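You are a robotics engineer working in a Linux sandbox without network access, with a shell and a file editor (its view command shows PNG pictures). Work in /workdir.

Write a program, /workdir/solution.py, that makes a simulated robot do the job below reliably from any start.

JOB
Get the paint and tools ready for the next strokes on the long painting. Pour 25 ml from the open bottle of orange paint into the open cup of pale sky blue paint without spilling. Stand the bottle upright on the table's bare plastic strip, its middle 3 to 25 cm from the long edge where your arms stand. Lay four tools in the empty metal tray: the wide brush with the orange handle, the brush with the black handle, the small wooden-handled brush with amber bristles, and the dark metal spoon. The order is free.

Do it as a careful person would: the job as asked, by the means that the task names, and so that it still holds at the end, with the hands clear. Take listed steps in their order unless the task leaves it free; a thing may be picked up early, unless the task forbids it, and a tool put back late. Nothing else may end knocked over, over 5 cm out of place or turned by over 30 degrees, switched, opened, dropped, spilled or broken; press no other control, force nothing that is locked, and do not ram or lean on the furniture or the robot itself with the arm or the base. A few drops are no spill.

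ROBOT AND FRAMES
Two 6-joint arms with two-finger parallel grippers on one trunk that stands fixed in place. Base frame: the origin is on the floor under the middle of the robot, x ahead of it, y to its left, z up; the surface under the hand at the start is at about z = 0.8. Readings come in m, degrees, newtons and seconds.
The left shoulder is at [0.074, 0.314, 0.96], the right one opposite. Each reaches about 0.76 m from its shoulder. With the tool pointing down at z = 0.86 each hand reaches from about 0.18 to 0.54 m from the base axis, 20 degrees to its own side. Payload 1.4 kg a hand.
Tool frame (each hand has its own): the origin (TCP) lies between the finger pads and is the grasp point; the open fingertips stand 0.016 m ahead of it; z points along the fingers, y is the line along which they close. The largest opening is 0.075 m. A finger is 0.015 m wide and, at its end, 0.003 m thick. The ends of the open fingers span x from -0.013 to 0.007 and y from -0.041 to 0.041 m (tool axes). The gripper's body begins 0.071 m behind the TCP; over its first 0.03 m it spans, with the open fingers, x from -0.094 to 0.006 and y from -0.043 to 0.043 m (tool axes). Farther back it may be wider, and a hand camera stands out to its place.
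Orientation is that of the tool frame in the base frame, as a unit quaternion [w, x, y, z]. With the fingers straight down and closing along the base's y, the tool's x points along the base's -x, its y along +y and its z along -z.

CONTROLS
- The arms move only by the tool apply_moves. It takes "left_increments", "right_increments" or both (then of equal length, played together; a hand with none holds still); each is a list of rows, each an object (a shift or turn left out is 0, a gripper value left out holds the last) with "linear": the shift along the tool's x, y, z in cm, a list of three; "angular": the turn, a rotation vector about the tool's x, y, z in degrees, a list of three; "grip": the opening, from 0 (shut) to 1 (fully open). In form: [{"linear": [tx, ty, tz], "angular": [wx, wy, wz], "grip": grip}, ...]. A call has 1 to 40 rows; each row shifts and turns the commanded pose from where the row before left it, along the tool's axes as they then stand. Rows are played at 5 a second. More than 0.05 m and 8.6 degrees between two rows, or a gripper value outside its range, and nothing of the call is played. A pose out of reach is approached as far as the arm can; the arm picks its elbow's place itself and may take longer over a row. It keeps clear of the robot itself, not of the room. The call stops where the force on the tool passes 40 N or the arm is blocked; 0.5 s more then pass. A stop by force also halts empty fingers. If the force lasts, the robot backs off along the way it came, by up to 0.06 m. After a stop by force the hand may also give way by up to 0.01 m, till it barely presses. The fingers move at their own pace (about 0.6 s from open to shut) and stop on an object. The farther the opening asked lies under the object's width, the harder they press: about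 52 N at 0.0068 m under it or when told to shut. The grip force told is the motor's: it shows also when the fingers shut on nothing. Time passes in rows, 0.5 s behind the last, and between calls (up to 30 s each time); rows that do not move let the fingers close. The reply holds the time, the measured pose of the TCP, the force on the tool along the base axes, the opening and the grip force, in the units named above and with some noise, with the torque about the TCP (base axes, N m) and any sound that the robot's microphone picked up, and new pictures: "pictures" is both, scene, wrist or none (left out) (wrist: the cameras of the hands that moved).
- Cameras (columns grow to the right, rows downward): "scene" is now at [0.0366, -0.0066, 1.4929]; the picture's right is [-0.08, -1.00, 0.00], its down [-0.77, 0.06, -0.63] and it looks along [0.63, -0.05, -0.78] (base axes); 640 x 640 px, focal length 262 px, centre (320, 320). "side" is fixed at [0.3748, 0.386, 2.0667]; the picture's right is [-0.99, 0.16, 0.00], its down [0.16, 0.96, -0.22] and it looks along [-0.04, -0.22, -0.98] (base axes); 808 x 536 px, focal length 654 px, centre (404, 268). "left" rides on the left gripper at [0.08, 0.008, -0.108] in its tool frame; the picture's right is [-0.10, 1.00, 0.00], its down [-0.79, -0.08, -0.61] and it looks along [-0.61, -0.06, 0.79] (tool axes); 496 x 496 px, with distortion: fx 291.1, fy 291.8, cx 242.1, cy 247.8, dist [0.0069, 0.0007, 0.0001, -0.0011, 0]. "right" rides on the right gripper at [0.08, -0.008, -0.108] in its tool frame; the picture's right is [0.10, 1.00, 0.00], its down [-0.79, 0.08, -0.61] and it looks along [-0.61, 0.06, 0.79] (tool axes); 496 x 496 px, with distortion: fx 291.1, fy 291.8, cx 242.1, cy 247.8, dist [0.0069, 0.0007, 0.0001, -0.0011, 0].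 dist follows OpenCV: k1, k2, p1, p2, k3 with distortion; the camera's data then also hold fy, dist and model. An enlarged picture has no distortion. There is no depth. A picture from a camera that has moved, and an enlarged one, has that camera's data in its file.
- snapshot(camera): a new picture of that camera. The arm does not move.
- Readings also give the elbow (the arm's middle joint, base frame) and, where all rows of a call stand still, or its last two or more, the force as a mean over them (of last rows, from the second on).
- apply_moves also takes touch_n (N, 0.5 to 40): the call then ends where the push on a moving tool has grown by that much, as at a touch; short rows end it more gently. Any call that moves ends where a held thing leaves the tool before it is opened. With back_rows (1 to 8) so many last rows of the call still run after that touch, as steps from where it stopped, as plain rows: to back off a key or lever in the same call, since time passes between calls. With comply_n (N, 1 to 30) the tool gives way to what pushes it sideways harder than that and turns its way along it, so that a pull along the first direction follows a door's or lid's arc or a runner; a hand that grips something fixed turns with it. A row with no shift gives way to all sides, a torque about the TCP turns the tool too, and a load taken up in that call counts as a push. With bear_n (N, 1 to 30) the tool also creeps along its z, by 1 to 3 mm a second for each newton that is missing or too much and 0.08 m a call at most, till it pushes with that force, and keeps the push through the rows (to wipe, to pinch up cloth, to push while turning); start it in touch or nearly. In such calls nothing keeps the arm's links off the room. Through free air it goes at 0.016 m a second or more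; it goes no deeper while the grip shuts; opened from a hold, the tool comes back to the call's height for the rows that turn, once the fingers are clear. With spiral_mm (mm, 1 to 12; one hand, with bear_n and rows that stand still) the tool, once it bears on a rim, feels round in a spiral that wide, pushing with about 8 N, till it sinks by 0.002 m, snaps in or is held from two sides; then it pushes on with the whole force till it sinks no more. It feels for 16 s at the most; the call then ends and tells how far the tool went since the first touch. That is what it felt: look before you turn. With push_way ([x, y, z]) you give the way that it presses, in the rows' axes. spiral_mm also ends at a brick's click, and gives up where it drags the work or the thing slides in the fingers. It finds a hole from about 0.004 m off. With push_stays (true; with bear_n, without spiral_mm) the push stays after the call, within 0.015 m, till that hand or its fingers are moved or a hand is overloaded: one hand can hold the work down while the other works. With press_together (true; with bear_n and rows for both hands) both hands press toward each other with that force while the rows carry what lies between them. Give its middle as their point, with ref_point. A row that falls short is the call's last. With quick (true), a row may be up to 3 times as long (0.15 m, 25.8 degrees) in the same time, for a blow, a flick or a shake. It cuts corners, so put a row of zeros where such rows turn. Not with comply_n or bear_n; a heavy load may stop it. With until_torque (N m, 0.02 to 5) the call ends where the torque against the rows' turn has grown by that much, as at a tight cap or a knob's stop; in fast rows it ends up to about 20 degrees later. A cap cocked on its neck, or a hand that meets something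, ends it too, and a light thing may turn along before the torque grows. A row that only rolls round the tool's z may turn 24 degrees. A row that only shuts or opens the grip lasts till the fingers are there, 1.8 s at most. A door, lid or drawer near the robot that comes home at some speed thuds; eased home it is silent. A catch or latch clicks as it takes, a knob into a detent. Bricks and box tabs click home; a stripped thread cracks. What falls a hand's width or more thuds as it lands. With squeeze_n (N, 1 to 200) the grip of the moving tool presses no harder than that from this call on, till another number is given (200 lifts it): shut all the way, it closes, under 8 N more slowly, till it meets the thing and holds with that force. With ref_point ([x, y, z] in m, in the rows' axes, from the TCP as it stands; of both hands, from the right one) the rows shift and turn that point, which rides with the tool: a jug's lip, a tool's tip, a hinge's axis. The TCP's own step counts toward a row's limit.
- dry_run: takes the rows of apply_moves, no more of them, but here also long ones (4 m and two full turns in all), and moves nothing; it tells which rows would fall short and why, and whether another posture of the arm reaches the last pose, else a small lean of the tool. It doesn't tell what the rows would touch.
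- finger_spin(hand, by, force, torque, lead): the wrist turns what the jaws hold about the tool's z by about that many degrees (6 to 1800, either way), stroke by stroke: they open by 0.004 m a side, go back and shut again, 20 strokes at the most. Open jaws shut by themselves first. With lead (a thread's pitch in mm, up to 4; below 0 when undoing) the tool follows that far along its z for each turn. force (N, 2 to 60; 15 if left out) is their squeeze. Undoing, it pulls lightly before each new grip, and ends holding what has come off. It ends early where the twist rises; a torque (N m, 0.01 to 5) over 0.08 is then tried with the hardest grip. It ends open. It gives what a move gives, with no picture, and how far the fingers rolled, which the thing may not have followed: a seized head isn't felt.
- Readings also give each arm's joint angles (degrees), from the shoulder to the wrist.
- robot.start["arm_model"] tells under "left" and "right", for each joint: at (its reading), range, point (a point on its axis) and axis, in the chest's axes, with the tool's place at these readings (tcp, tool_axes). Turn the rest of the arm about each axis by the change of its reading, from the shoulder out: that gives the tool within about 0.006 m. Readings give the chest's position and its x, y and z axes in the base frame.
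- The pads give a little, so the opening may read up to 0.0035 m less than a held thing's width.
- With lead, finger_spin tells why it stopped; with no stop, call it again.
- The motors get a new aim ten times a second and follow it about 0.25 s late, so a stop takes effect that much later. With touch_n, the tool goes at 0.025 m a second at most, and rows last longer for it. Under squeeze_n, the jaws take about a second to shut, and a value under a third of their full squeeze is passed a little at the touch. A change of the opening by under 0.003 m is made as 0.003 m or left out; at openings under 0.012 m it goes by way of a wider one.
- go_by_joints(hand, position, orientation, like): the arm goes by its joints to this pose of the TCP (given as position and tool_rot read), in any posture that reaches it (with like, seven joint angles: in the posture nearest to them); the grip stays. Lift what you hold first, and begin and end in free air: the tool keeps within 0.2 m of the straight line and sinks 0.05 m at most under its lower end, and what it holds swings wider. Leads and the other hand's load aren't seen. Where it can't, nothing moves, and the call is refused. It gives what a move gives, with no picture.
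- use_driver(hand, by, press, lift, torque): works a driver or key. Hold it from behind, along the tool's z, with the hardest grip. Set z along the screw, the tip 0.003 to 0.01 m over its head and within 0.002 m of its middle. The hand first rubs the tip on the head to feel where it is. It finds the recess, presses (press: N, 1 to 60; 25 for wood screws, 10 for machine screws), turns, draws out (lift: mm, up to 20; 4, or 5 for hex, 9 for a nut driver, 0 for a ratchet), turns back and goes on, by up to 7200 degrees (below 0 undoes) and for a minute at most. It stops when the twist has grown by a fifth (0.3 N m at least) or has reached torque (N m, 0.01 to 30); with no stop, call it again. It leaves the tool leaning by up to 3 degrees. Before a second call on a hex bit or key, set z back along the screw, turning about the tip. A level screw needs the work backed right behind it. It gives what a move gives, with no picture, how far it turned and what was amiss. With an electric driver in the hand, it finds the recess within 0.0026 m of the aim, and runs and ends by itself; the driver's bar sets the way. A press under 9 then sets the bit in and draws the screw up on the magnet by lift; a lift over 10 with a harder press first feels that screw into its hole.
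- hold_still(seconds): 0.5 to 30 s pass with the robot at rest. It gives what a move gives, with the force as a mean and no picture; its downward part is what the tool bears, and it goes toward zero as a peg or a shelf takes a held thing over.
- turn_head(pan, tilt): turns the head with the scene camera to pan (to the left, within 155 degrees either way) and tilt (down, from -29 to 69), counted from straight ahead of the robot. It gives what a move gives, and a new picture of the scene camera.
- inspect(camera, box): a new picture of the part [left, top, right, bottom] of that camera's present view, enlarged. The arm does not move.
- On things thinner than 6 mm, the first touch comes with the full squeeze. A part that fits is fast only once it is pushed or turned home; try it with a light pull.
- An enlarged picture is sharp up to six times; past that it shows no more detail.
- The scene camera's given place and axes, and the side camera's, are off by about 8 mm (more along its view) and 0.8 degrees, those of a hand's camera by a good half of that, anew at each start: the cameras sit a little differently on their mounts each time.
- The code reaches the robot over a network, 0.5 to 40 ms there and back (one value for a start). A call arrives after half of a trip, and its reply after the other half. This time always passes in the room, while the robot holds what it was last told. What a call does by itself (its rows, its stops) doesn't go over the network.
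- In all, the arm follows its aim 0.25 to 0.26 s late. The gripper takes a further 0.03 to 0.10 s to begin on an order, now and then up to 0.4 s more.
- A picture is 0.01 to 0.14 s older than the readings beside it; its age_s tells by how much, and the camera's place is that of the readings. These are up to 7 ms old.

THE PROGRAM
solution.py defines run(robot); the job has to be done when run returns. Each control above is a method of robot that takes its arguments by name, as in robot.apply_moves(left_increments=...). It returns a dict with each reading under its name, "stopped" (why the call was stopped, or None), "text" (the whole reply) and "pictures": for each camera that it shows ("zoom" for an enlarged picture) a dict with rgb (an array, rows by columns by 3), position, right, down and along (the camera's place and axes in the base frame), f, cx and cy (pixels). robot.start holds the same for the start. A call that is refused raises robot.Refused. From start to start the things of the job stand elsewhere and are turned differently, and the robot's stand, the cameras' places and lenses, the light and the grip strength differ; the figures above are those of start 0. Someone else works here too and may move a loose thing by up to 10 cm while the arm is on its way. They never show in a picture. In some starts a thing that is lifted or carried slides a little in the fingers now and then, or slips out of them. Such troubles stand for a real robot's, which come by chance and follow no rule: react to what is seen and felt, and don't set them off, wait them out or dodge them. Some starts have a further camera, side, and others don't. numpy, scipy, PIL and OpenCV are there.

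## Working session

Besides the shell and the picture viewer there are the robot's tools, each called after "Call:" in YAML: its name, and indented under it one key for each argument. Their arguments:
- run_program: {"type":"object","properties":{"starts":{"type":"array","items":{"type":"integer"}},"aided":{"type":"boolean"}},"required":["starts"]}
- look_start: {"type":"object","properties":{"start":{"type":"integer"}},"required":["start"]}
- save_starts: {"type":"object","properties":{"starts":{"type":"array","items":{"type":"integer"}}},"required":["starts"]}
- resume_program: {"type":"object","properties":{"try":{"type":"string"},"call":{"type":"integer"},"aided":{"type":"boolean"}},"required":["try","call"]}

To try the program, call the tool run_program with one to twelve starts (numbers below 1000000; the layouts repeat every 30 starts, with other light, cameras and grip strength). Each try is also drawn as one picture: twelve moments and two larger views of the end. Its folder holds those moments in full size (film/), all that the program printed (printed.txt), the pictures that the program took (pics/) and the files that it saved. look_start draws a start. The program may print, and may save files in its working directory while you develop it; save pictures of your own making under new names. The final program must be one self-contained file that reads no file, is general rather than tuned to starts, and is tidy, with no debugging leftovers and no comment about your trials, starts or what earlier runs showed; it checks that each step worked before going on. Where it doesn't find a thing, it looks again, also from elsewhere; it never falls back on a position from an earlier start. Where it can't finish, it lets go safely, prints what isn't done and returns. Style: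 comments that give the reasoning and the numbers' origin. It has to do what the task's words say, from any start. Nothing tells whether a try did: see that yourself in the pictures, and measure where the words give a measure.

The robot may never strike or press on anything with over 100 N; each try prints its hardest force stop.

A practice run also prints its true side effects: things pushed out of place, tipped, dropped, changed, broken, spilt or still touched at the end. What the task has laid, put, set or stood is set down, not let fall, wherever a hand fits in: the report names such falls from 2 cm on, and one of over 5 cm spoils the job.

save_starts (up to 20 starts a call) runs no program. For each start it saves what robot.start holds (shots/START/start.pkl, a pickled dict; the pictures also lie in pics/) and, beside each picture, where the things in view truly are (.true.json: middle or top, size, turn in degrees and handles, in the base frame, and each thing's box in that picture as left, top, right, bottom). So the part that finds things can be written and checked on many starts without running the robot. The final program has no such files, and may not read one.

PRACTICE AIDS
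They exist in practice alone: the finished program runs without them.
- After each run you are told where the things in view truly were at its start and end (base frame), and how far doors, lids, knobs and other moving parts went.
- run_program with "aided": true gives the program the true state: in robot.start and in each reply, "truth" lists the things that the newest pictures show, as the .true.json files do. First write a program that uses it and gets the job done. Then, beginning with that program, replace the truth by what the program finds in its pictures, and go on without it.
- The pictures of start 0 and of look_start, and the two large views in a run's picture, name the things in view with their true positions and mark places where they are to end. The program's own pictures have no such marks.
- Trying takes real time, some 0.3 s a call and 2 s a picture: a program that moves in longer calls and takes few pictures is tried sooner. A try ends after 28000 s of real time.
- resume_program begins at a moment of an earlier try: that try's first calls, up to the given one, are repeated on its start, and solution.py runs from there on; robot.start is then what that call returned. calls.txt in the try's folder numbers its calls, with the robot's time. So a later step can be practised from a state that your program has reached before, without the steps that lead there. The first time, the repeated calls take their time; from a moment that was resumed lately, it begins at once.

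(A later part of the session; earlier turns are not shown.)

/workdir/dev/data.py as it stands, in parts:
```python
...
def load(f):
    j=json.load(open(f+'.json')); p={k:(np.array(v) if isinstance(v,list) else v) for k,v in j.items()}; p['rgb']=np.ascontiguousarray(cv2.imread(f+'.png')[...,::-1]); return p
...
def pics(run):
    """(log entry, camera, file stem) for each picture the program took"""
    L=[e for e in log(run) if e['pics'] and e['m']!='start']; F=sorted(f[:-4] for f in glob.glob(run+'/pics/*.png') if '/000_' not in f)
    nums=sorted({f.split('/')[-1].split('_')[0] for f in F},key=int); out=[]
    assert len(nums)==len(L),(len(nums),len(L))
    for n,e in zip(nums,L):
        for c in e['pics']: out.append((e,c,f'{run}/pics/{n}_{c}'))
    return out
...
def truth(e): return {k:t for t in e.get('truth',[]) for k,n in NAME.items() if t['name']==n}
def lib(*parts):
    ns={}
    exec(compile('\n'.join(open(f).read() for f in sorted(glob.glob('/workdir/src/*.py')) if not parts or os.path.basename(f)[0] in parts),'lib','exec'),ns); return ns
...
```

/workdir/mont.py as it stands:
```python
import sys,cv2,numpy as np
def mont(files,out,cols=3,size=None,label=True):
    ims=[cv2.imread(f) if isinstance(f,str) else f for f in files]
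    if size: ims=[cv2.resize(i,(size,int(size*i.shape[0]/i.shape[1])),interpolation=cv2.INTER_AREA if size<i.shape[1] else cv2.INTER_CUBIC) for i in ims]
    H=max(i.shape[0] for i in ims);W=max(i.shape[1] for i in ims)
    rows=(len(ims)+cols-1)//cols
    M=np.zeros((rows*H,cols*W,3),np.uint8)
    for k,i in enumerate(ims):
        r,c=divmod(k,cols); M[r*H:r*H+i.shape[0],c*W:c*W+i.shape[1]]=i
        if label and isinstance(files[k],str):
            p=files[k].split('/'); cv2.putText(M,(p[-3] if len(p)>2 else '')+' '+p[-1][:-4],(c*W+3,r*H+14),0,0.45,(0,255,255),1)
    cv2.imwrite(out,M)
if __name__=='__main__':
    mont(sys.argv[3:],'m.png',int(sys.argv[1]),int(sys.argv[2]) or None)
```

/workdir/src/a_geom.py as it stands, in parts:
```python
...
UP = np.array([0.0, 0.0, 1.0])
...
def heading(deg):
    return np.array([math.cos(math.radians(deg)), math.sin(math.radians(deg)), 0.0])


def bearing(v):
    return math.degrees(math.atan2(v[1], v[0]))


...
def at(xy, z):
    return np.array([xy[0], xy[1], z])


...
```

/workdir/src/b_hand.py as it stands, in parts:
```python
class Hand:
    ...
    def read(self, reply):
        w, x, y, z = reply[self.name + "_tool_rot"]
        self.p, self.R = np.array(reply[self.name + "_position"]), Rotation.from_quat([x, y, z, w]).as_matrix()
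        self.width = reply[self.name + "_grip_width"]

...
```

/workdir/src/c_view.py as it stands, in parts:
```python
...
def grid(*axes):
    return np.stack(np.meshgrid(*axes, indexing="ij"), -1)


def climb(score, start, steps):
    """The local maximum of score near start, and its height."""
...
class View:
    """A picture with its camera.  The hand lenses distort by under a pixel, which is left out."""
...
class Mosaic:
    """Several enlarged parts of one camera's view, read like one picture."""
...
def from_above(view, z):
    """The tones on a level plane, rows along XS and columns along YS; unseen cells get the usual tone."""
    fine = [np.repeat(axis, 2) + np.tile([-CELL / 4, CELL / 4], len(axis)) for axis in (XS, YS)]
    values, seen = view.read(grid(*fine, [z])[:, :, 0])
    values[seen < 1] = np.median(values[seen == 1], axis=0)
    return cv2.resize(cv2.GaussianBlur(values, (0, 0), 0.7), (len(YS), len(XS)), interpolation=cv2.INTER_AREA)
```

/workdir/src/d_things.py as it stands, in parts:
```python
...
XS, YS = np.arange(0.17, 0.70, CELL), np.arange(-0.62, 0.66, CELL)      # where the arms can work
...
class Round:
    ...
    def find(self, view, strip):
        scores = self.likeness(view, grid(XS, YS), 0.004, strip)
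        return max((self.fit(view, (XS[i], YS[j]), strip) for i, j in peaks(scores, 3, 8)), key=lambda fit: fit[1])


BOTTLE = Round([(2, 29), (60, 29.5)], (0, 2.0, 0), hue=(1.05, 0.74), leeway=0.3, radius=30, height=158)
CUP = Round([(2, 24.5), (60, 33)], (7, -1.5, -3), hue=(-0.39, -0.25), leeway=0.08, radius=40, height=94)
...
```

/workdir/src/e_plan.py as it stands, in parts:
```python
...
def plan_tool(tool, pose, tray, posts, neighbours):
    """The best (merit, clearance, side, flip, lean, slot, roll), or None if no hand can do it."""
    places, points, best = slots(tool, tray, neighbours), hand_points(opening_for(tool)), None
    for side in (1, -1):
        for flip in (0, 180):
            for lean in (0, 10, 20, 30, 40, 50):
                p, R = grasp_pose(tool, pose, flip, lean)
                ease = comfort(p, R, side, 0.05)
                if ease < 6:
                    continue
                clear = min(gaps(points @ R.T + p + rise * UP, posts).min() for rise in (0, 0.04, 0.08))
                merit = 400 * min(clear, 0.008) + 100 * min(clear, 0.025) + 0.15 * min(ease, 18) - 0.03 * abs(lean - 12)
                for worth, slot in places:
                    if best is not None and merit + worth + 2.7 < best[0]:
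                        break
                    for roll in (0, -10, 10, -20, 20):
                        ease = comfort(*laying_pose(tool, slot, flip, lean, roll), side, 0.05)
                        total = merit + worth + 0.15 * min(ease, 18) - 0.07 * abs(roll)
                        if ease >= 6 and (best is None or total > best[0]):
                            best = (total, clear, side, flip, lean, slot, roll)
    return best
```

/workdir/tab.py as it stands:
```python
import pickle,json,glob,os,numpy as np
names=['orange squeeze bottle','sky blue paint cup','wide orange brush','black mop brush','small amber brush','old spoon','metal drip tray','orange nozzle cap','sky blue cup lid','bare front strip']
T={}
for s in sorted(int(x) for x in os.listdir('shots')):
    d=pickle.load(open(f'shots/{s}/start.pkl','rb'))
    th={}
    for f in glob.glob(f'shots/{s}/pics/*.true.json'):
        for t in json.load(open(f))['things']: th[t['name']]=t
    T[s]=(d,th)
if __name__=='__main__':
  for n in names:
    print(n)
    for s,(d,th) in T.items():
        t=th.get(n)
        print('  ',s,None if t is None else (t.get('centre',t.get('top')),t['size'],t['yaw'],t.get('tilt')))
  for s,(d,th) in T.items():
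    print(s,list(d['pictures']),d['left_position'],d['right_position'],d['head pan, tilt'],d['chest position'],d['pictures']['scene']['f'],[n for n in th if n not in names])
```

View /workdir/m.png

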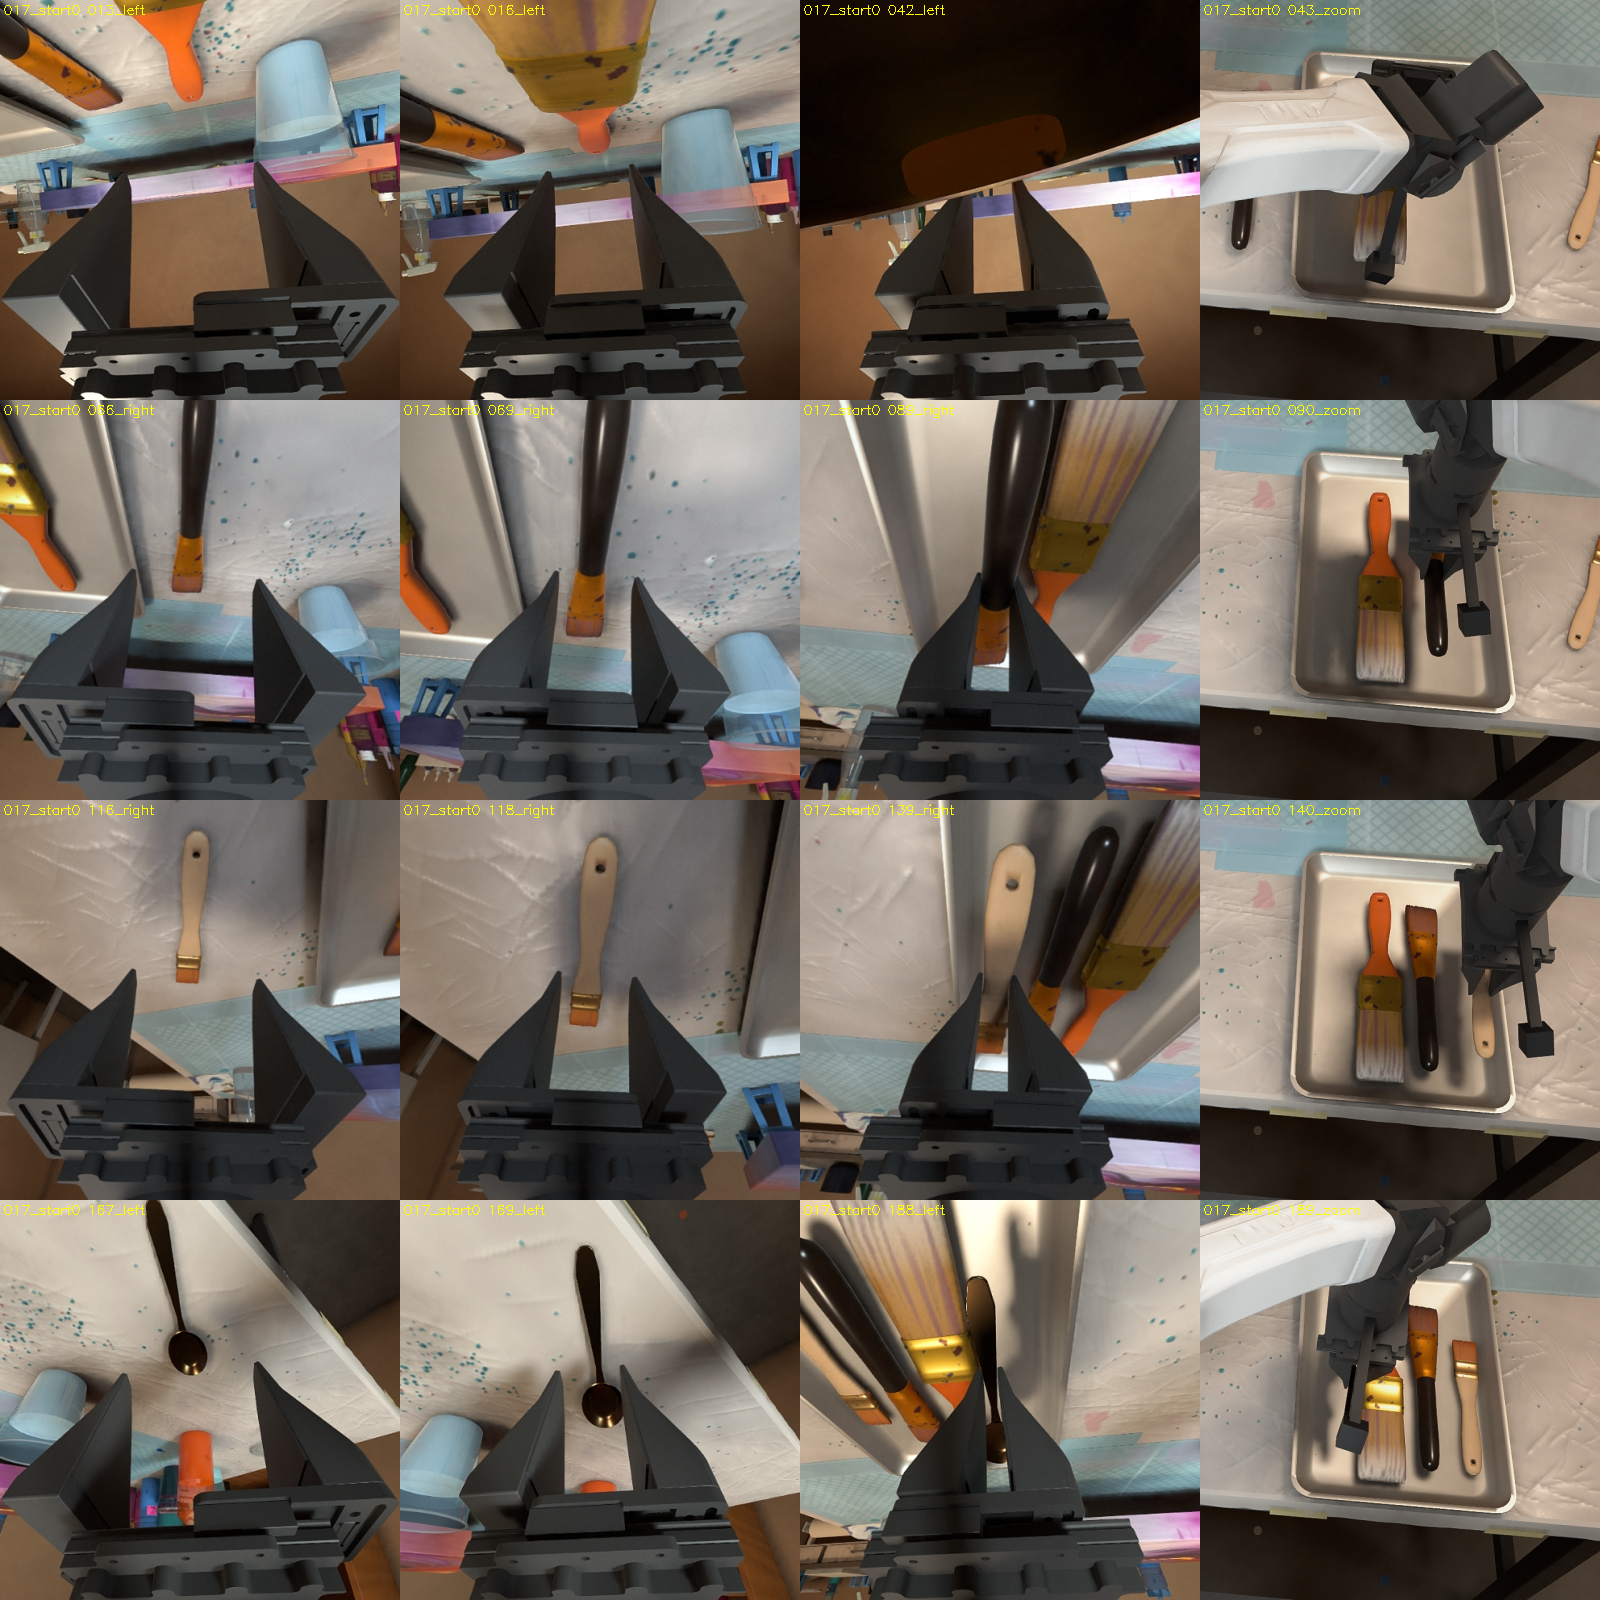

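```bash
cd /workdir; rm -f m.png; python3 mont.py 4 440 runs/012_start16/pics/{020_scene,021_zoom,060_zoom,061_left}.png runs/013_start16/pics/{060_right,064_zoom,084_zoom,115_zoom}.png
```

```text
(no output)
```

View /workdir/m.png

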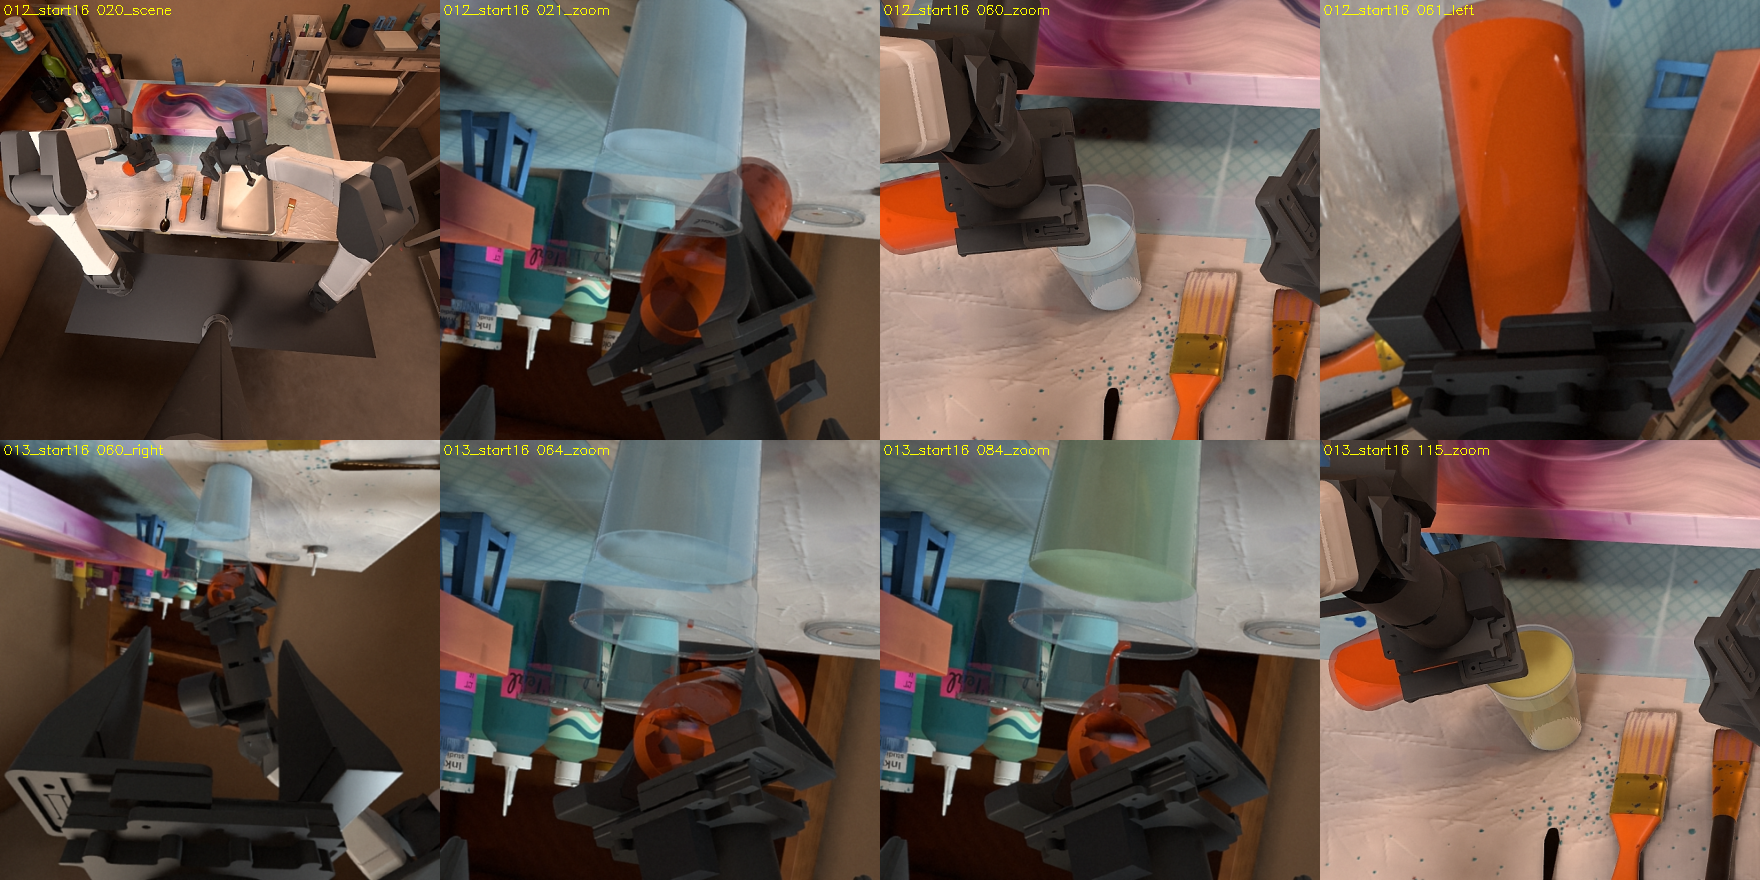

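```bash
cd /workdir; sed -i 's/for lean in (0, 10, 20, 30, 40, 50):/for lean in (-10, 0, 10, 20, 30):      # at 40 degrees the camera would touch the tools/' src/e_plan.py; ./py /tmp/p1.py | awk '{n=split($0,a,"|"); f=0; for(i=2;i<=n;i++) if (a[i] ~ /NONE|c [0-9]|c-|e [0-9]|, [0-9]/) f=1; if(f) print}'
cat > /tmp/c1.py <<'E'
from data import *
globals().update(lib())
def ring(view,c,r,angles):
    a=np.radians(np.asarray(angles)+bearing(view.eye-c)); return c+r*np.stack([np.cos(a),np.sin(a),a*0],-1)
def step(view,c,r,angles,gap):
    return view.read(ring(view,c,r-gap,angles))[0]-view.read(ring(view,c,r+gap,angles))[0]
A=np.arange(0,360,6.); FAR=np.arange(100,261,4.); NEAR=np.arange(-65,66,4.)
res=[]
for run in sorted(glob.glob('runs/01[45]_*')):
    P=pics(run); M=Mosaic([View(load(f)) for e,c,f in P if c=='zoom']); T=truth(P[0][0])
    tb=from_above(M,0.808); strip=np.median(tb[(XS>0.33)&(XS<0.48)].reshape(-1,3),0)
    xy,_=CUP.find(M,strip); v=M.views[2] if xy[1]>0.2 else M.views[1]
    foot=at(xy,0.8); d=(foot-v.eye)/np.linalg.norm(foot-v.eye)
    def rim(x):
        c=at(x,0.8935)+d*x[2]; b=[v.read(ring(v,c,0.0388+g,A))[0][:,0] for g in (-0.002,0,0.002)]
        return np.tanh((b[1]-(b[0]+b[2])/2)/0.1).mean()
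    G=[np.array([*(xy+g[:2]),g[2]]) for g in grid(np.arange(-6,7,1.5)/1000,np.arange(-6,7,1.5)/1000,np.arange(-40,41,10)/1000).reshape(-1,3)]
    x,s=climb(rim,max(G,key=rim),np.array([.001,.001,.005])); base=at(x,0.8)+d*x[2]
    def surf(y): c=base+UP*y[0]; return np.tanh(step(v,c,y[1],FAR,0.0008)[:,0]/0.2).mean()+np.tanh(step(v,c,y[1],NEAR,0.0008)[:,0]/0.2).mean()
    y,s2=climb(surf,max(grid(np.arange(0.05,0.075,0.001),np.arange(0.03,0.037,0.001)).reshape(-1,2),key=surf),np.array([.001,.001]))
    def ft(y): return np.tanh(step(v,base+UP*y[0],y[1],np.arange(-75,76,5.),0.0008)@CUP.sign/2).mean()
    z,s3=climb(ft,(0.001,0.0245),np.array([.001,.001]))
    bxy,_=BOTTLE.find(M,strip); vb=M.views[2]
    def bs(y): c=at(y[2:],0.8+y[0]); return np.tanh(step(vb,c,y[1],FAR,0.0008)[:,2]/0.3).mean()+np.tanh(step(vb,c,y[1],NEAR,0.0008)[:,2]/0.3).mean()
    h=max(np.arange(0.04,0.135,0.001),key=lambda h:bs([h,0.0285,*bxy])); b,s4=climb(lambda y:bs([y[0],y[1],*(bxy+y[2]*heading(bearing(bxy-vb.eye[:2])+90)[:2])]),(h,0.0285,0),np.array([.001,.001,.001]))
    print(run[9:].ljust(8),'rim %.2f range %5.1f | level %.1f r %.2f (%.2f) | foot %.1f %.1f | bottle h %.1f r %.2f (%.2f)'%(s,x[2]*1000,*(y*1000),s2,*(z*1000),b[0]*1000,b[1]*1000*(1+x[2]/0.78),s4))
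E
./py /tmp/c1.py
```

```text
 1  | L c35 l20 r  0 e51,32 g 0 | L c 4 l20 r  0 e42,20 g11 | R c95 l10 r  0 e45,40 g 8 | L c26 l30 r  0 e31,40 g10 0s
 5  | L c35 l20 r  0 e51,30 g 0 | L c14 l20 r  0 e42,18 g11 | R c54 l10 r  0 e39,42 g 7 | L c 9 l10 r  0 e41,23 g10 0s
11  | L c39 l20 r  0 e43,32 g 0 | R c21 l10 r  0 e22,42 g11 | R c79 l10 r  0 e21,44 g 8 | L c 3 l30 r  0 e22,40 g10 0s
14  | L c-7 l30 r 10 e40,16 g 0 | R c43 l10 r  0 e19,42 g22 | R c19 l10 r  0 e40,43 g 8 | L c96 l30 r  0 e27,23 g 6 0s
15  | L c21 l30 r  0 e44,39 g 0 | L c30 l20 r  0 e39,22 g11 | R c34 l10 r  0 e43,43 g 8 | L c24 l 0 r  0 e 7,17 g 9 0s
18  | R c31 l20 r  0 e25,43 g 0 | R c 7 l10 r  0 e21,33 g18 | R c62 l10 r  0 e21,25 g 7 | L c21 l30 r 10 e52,21 g 9 1s
start0   rim 0.27 range -21.8 | level 67.3 r 31.95 (0.97) | foot 7.6 24.9 | bottle h 82.1 r 27.22 (1.90)
start3   rim 0.18 range   4.2 | level 62.7 r 34.21 (0.78) | foot -4.8 23.2 | bottle h 106.6 r 28.83 (1.95)
start10  rim 0.14 range  10.5 | level 61.1 r 34.70 (0.92) | foot -2.7 26.8 | bottle h 101.1 r 29.08 (1.85)
start12  rim 0.37 range  -4.4 | level 65.1 r 32.92 (0.78) | foot 4.5 25.8 | bottle h 99.0 r 27.76 (1.96)
start17  rim 0.35 range -40.4 | level 65.2 r 32.81 (0.64) | foot 5.4 25.7 | bottle h 105.4 r 27.83 (1.91)
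start20  rim 0.40 range -43.6 | level 65.1 r 33.05 (0.91) | foot 5.7 25.6 | bottle h 103.7 r 27.43 (1.29)
start23  rim 0.36 range -20.6 | level 64.6 r 33.10 (1.10) | foot 3.7 25.7 | bottle h 107.7 r 26.08 (1.87)
start26  rim 0.28 range  -9.3 | level 61.9 r 34.24 (0.98) | foot -4.6 24.2 | bottle h 88.6 r 28.07 (1.29)
start28  rim 0.22 range  12.2 | level 64.5 r 32.54 (0.74) | foot -7.9 20.7 | bottle h 98.8 r 29.60 (1.95)
start29  rim 0.38 range -12.3 | level 64.3 r 32.99 (0.80) | foot 2.5 25.8 | bottle h 105.2 r 27.43 (1.92)
start4   rim 0.18 range  -6.7 | level 61.7 r 34.51 (1.02) | foot -2.0 26.2 | bottle h 103.7 r 28.61 (1.94)
start6   rim 0.35 range  -9.9 | level 65.6 r 32.74 (0.99) | foot 4.7 25.2 | bottle h 95.7 r 27.63 (1.92)
```

```bash
cd /workdir && ls && cat src/a_geom.py src/b_hand.py
```

```text
build
dev
m1.png
mont.py
pics
py
runs
shots
solution.py
src
start0
tab.py
import math

import cv2
import numpy as np
from scipy.optimize import least_squares, minimize
from scipy.spatial.transform import Rotation

# ---------------------------------------------------------------- geometry
TABLE = 0.8                         # height of the table top (task text)
UP = np.array([0.0, 0.0, 1.0])


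def rot(axis, deg):
    axis = np.asarray(axis, float)
    return Rotation.from_rotvec(axis / np.linalg.norm(axis) * math.radians(deg)).as_matrix()


def turn_of(R):
    """Rotation vector of R in degrees."""
    return np.degrees(Rotation.from_matrix(R).as_rotvec())


def turned(vector):
    return Rotation.from_rotvec(np.radians(vector)).as_matrix()


def heading(deg):
    return np.array([math.cos(math.radians(deg)), math.sin(math.radians(deg)), 0.0])


def bearing(v):
    return math.degrees(math.atan2(v[1], v[0]))


def wrap(deg, period=360):
    return (deg + period / 2) % period - period / 2


def at(xy, z):
    return np.array([xy[0], xy[1], z])


def tool_axes(yaw, lean):
    """Fingers closing level; lean 0 points down, lean 90 points along the heading yaw."""
    c, s, e = math.cos(math.radians(lean)), math.sin(math.radians(lean)), heading(yaw)
    return np.column_stack([-c * e - s * UP, heading(yaw + 90), s * e - c * UP])


# ---------------------------------------------------------------- the arm
# Link lengths and ranges are those of robot.start["arm_model"].  Joints here:
# swing, shoulder, elbow (0 = stretched), wrist pitch, wrist swing, roll.
UPPER, FORE, WRIST, SHOULDER = 0.264, 0.2523, 0.074, 0.02
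WRIST_TO_TCP = np.array([0.0437, 0.0, 0.1666])
LOW = np.array([-148, -88, 0, -74.2, -88, -118])
HIGH = np.array([148, 118, 161, 101.7, 88, 118])


def arm_base(side):
    return np.array([0.06, 0.3 * side, 0.96])


def joints_for(p, R, side):
    """Joint angles that give the TCP pose (p, R), or None if it is too far."""
    d = p - R @ WRIST_TO_TCP - arm_base(side)
    swing = bearing(d)
    e, n, z = heading(swing), heading(swing + 90), R[:, 2]
    pitch = math.atan2(-z[2], z @ e)
    x0 = -e * math.sin(pitch) - UP * math.cos(pitch)
    y0 = n * math.sqrt(max(0.0, 1 - (z @ n) ** 2)) - (e * math.cos(pitch) - UP * math.sin(pitch)) * (z @ n)
    r, h = d @ e - SHOULDER - WRIST * math.cos(pitch), d[2] + WRIST * math.sin(pitch)
    far = math.hypot(r, h)
    if not 0.05 < far < UPPER + FORE:
        return None
    shoulder = math.pi / 2 - math.atan2(h, r) - math.acos((UPPER**2 + far**2 - FORE**2) / (2 * UPPER * far))
    elbow = math.pi - math.acos((UPPER**2 + FORE**2 - far**2) / (2 * UPPER * FORE))
    rest = [shoulder, elbow, pitch + math.pi / 2 - shoulder - elbow,
            math.asin(max(-1.0, min(1.0, z @ n))), math.atan2(R[:, 0] @ y0, R[:, 0] @ x0)]
    return np.array([swing, *np.degrees(rest)])


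def pose_for(q, side):
    """The TCP pose at the joint angles q."""
    e, n = heading(q[0]), heading(q[0] + 90)
    shoulder, elbow, wrist, out, roll = np.radians(q[1:])
    pitch = shoulder + elbow + wrist - math.pi / 2
    a = e * math.cos(pitch) - UP * math.sin(pitch)
    z, y0 = a * math.cos(out) + n * math.sin(out), n * math.cos(out) - a * math.sin(out)
    x0 = -e * math.sin(pitch) - UP * math.cos(pitch)
    c, s = math.cos(roll), math.sin(roll)
    R = np.column_stack([x0 * c + y0 * s, y0 * c - x0 * s, z])
    r = SHOULDER + UPPER * math.sin(shoulder) + FORE * math.sin(shoulder + elbow)
    h = UPPER * math.cos(shoulder) + FORE * math.cos(shoulder + elbow)
    return arm_base(side) + r * e + h * UP + WRIST * a + R @ WRIST_TO_TCP, R


def slack(p, R, side):
    """Degrees between the nearest joint and its stop; negative where out of reach."""
    q = joints_for(p, R, side)
    return -99.0 if q is None else float(min((q - LOW).min(), (HIGH - q).min()))


class Hand:
    """One arm.  Its soft joints sag, so each goal is sent with a bias that the readings teach."""

    def __init__(self, robot, name):
        self.robot, self.name, self.side = robot, name, 1 if name == "left" else -1
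        self.read(robot.start)
        self.goal = self.sent = (self.p, self.R)
        self.bias, self.bias_turn = np.zeros(3), np.zeros(3)
        self.stopped = None

    def read(self, reply):
        w, x, y, z = reply[self.name + "_tool_rot"]
        self.p, self.R = np.array(reply[self.name + "_position"]), Rotation.from_quat([x, y, z, w]).as_matrix()
        self.width = reply[self.name + "_grip_width"]

    def play(self, goals, opening=None, **options):
        """One row for each goal.  False if the robot stopped them or fell short."""
        for first in range(0, len(goals), 40):
            rows = []
            for self.goal in goals[first:first + 40]:
                p, R = self.goal[0] + self.bias, turned(self.bias_turn) @ self.goal[1]
                rows.append({"linear": (100 * self.sent[1].T @ (p - self.sent[0])).tolist(),
                             "angular": turn_of(self.sent[1].T @ R).tolist()})
                if opening is not None:
                    rows[-1]["grip"] = float(np.clip(opening / 0.075, 0, 1))
                self.sent = (p, R)
            reply = self.robot.apply_moves(**{self.name + "_increments": rows}, **options)
            self.read(reply)
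            self.stopped = reply["stopped"] or next((key for key in reply if "out of reach" in key), None)
            if self.stopped:                  # the robot now counts from where the tool stands
                self.goal = self.sent = (self.p, self.R)
                self.bias, self.bias_turn = np.zeros(3), np.zeros(3)
                return False
        return True

    def move(self, p, R=None, step=0.02, turn=5.0, **options):
        """Straight to a pose, at step metres and turn degrees a row at the most."""
        p0, R0 = self.goal
        spin = np.zeros(3) if R is None else turn_of(R @ R0.T)
        n = max(1, math.ceil(np.linalg.norm(p - p0) / step), math.ceil(np.linalg.norm(spin) / turn))
        return self.play([(p0 + (p - p0) * k / n, turned(spin * k / n) @ R0) for k in range(1, n + 1)], **options)

    def settle(self, within=0.002, tries=3):
        """Work off what the readings show of sag and friction."""
        for _ in range(tries):
            off, off_turn = self.goal[0] - self.p, turn_of(self.goal[1] @ self.R.T)
            if np.linalg.norm(off) < within and np.linalg.norm(off_turn) < 1.5:
                break
            self.bias = self.bias + 0.85 * np.clip(off, -0.025, 0.025)
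            self.bias_turn = self.bias_turn + 0.6 * np.clip(off_turn, -6, 6)
            if not self.play([self.goal]):
                return False
        return True

    def grip(self, opening, **options):
        return self.play([self.goal], opening=opening, **options)

    def touch_down(self, lowest):
        """Down in small steps until the readings stop following: the force reading is too rough to feel a touch.

        The arm gives about 0.55 N for each mm that it is held back, so this presses with some 4 N.
        """
        self.move(self.goal[0] - 0.01 * UP)          # takes up the joints' friction
        least = self.p[2] - self.goal[0][2]
        while self.goal[0][2] > lowest and not self.stopped:
            if self.p[2] - self.goal[0][2] < least + 0.002:
                self.bias = self.bias + 0.5 * at(self.goal[0] - self.p, 0)
            self.move(self.goal[0] - 0.004 * UP)
            lag = self.p[2] - self.goal[0][2]
            least = min(least + 0.0003, lag)
            if lag > least + 0.006:
                return True
        return False
```

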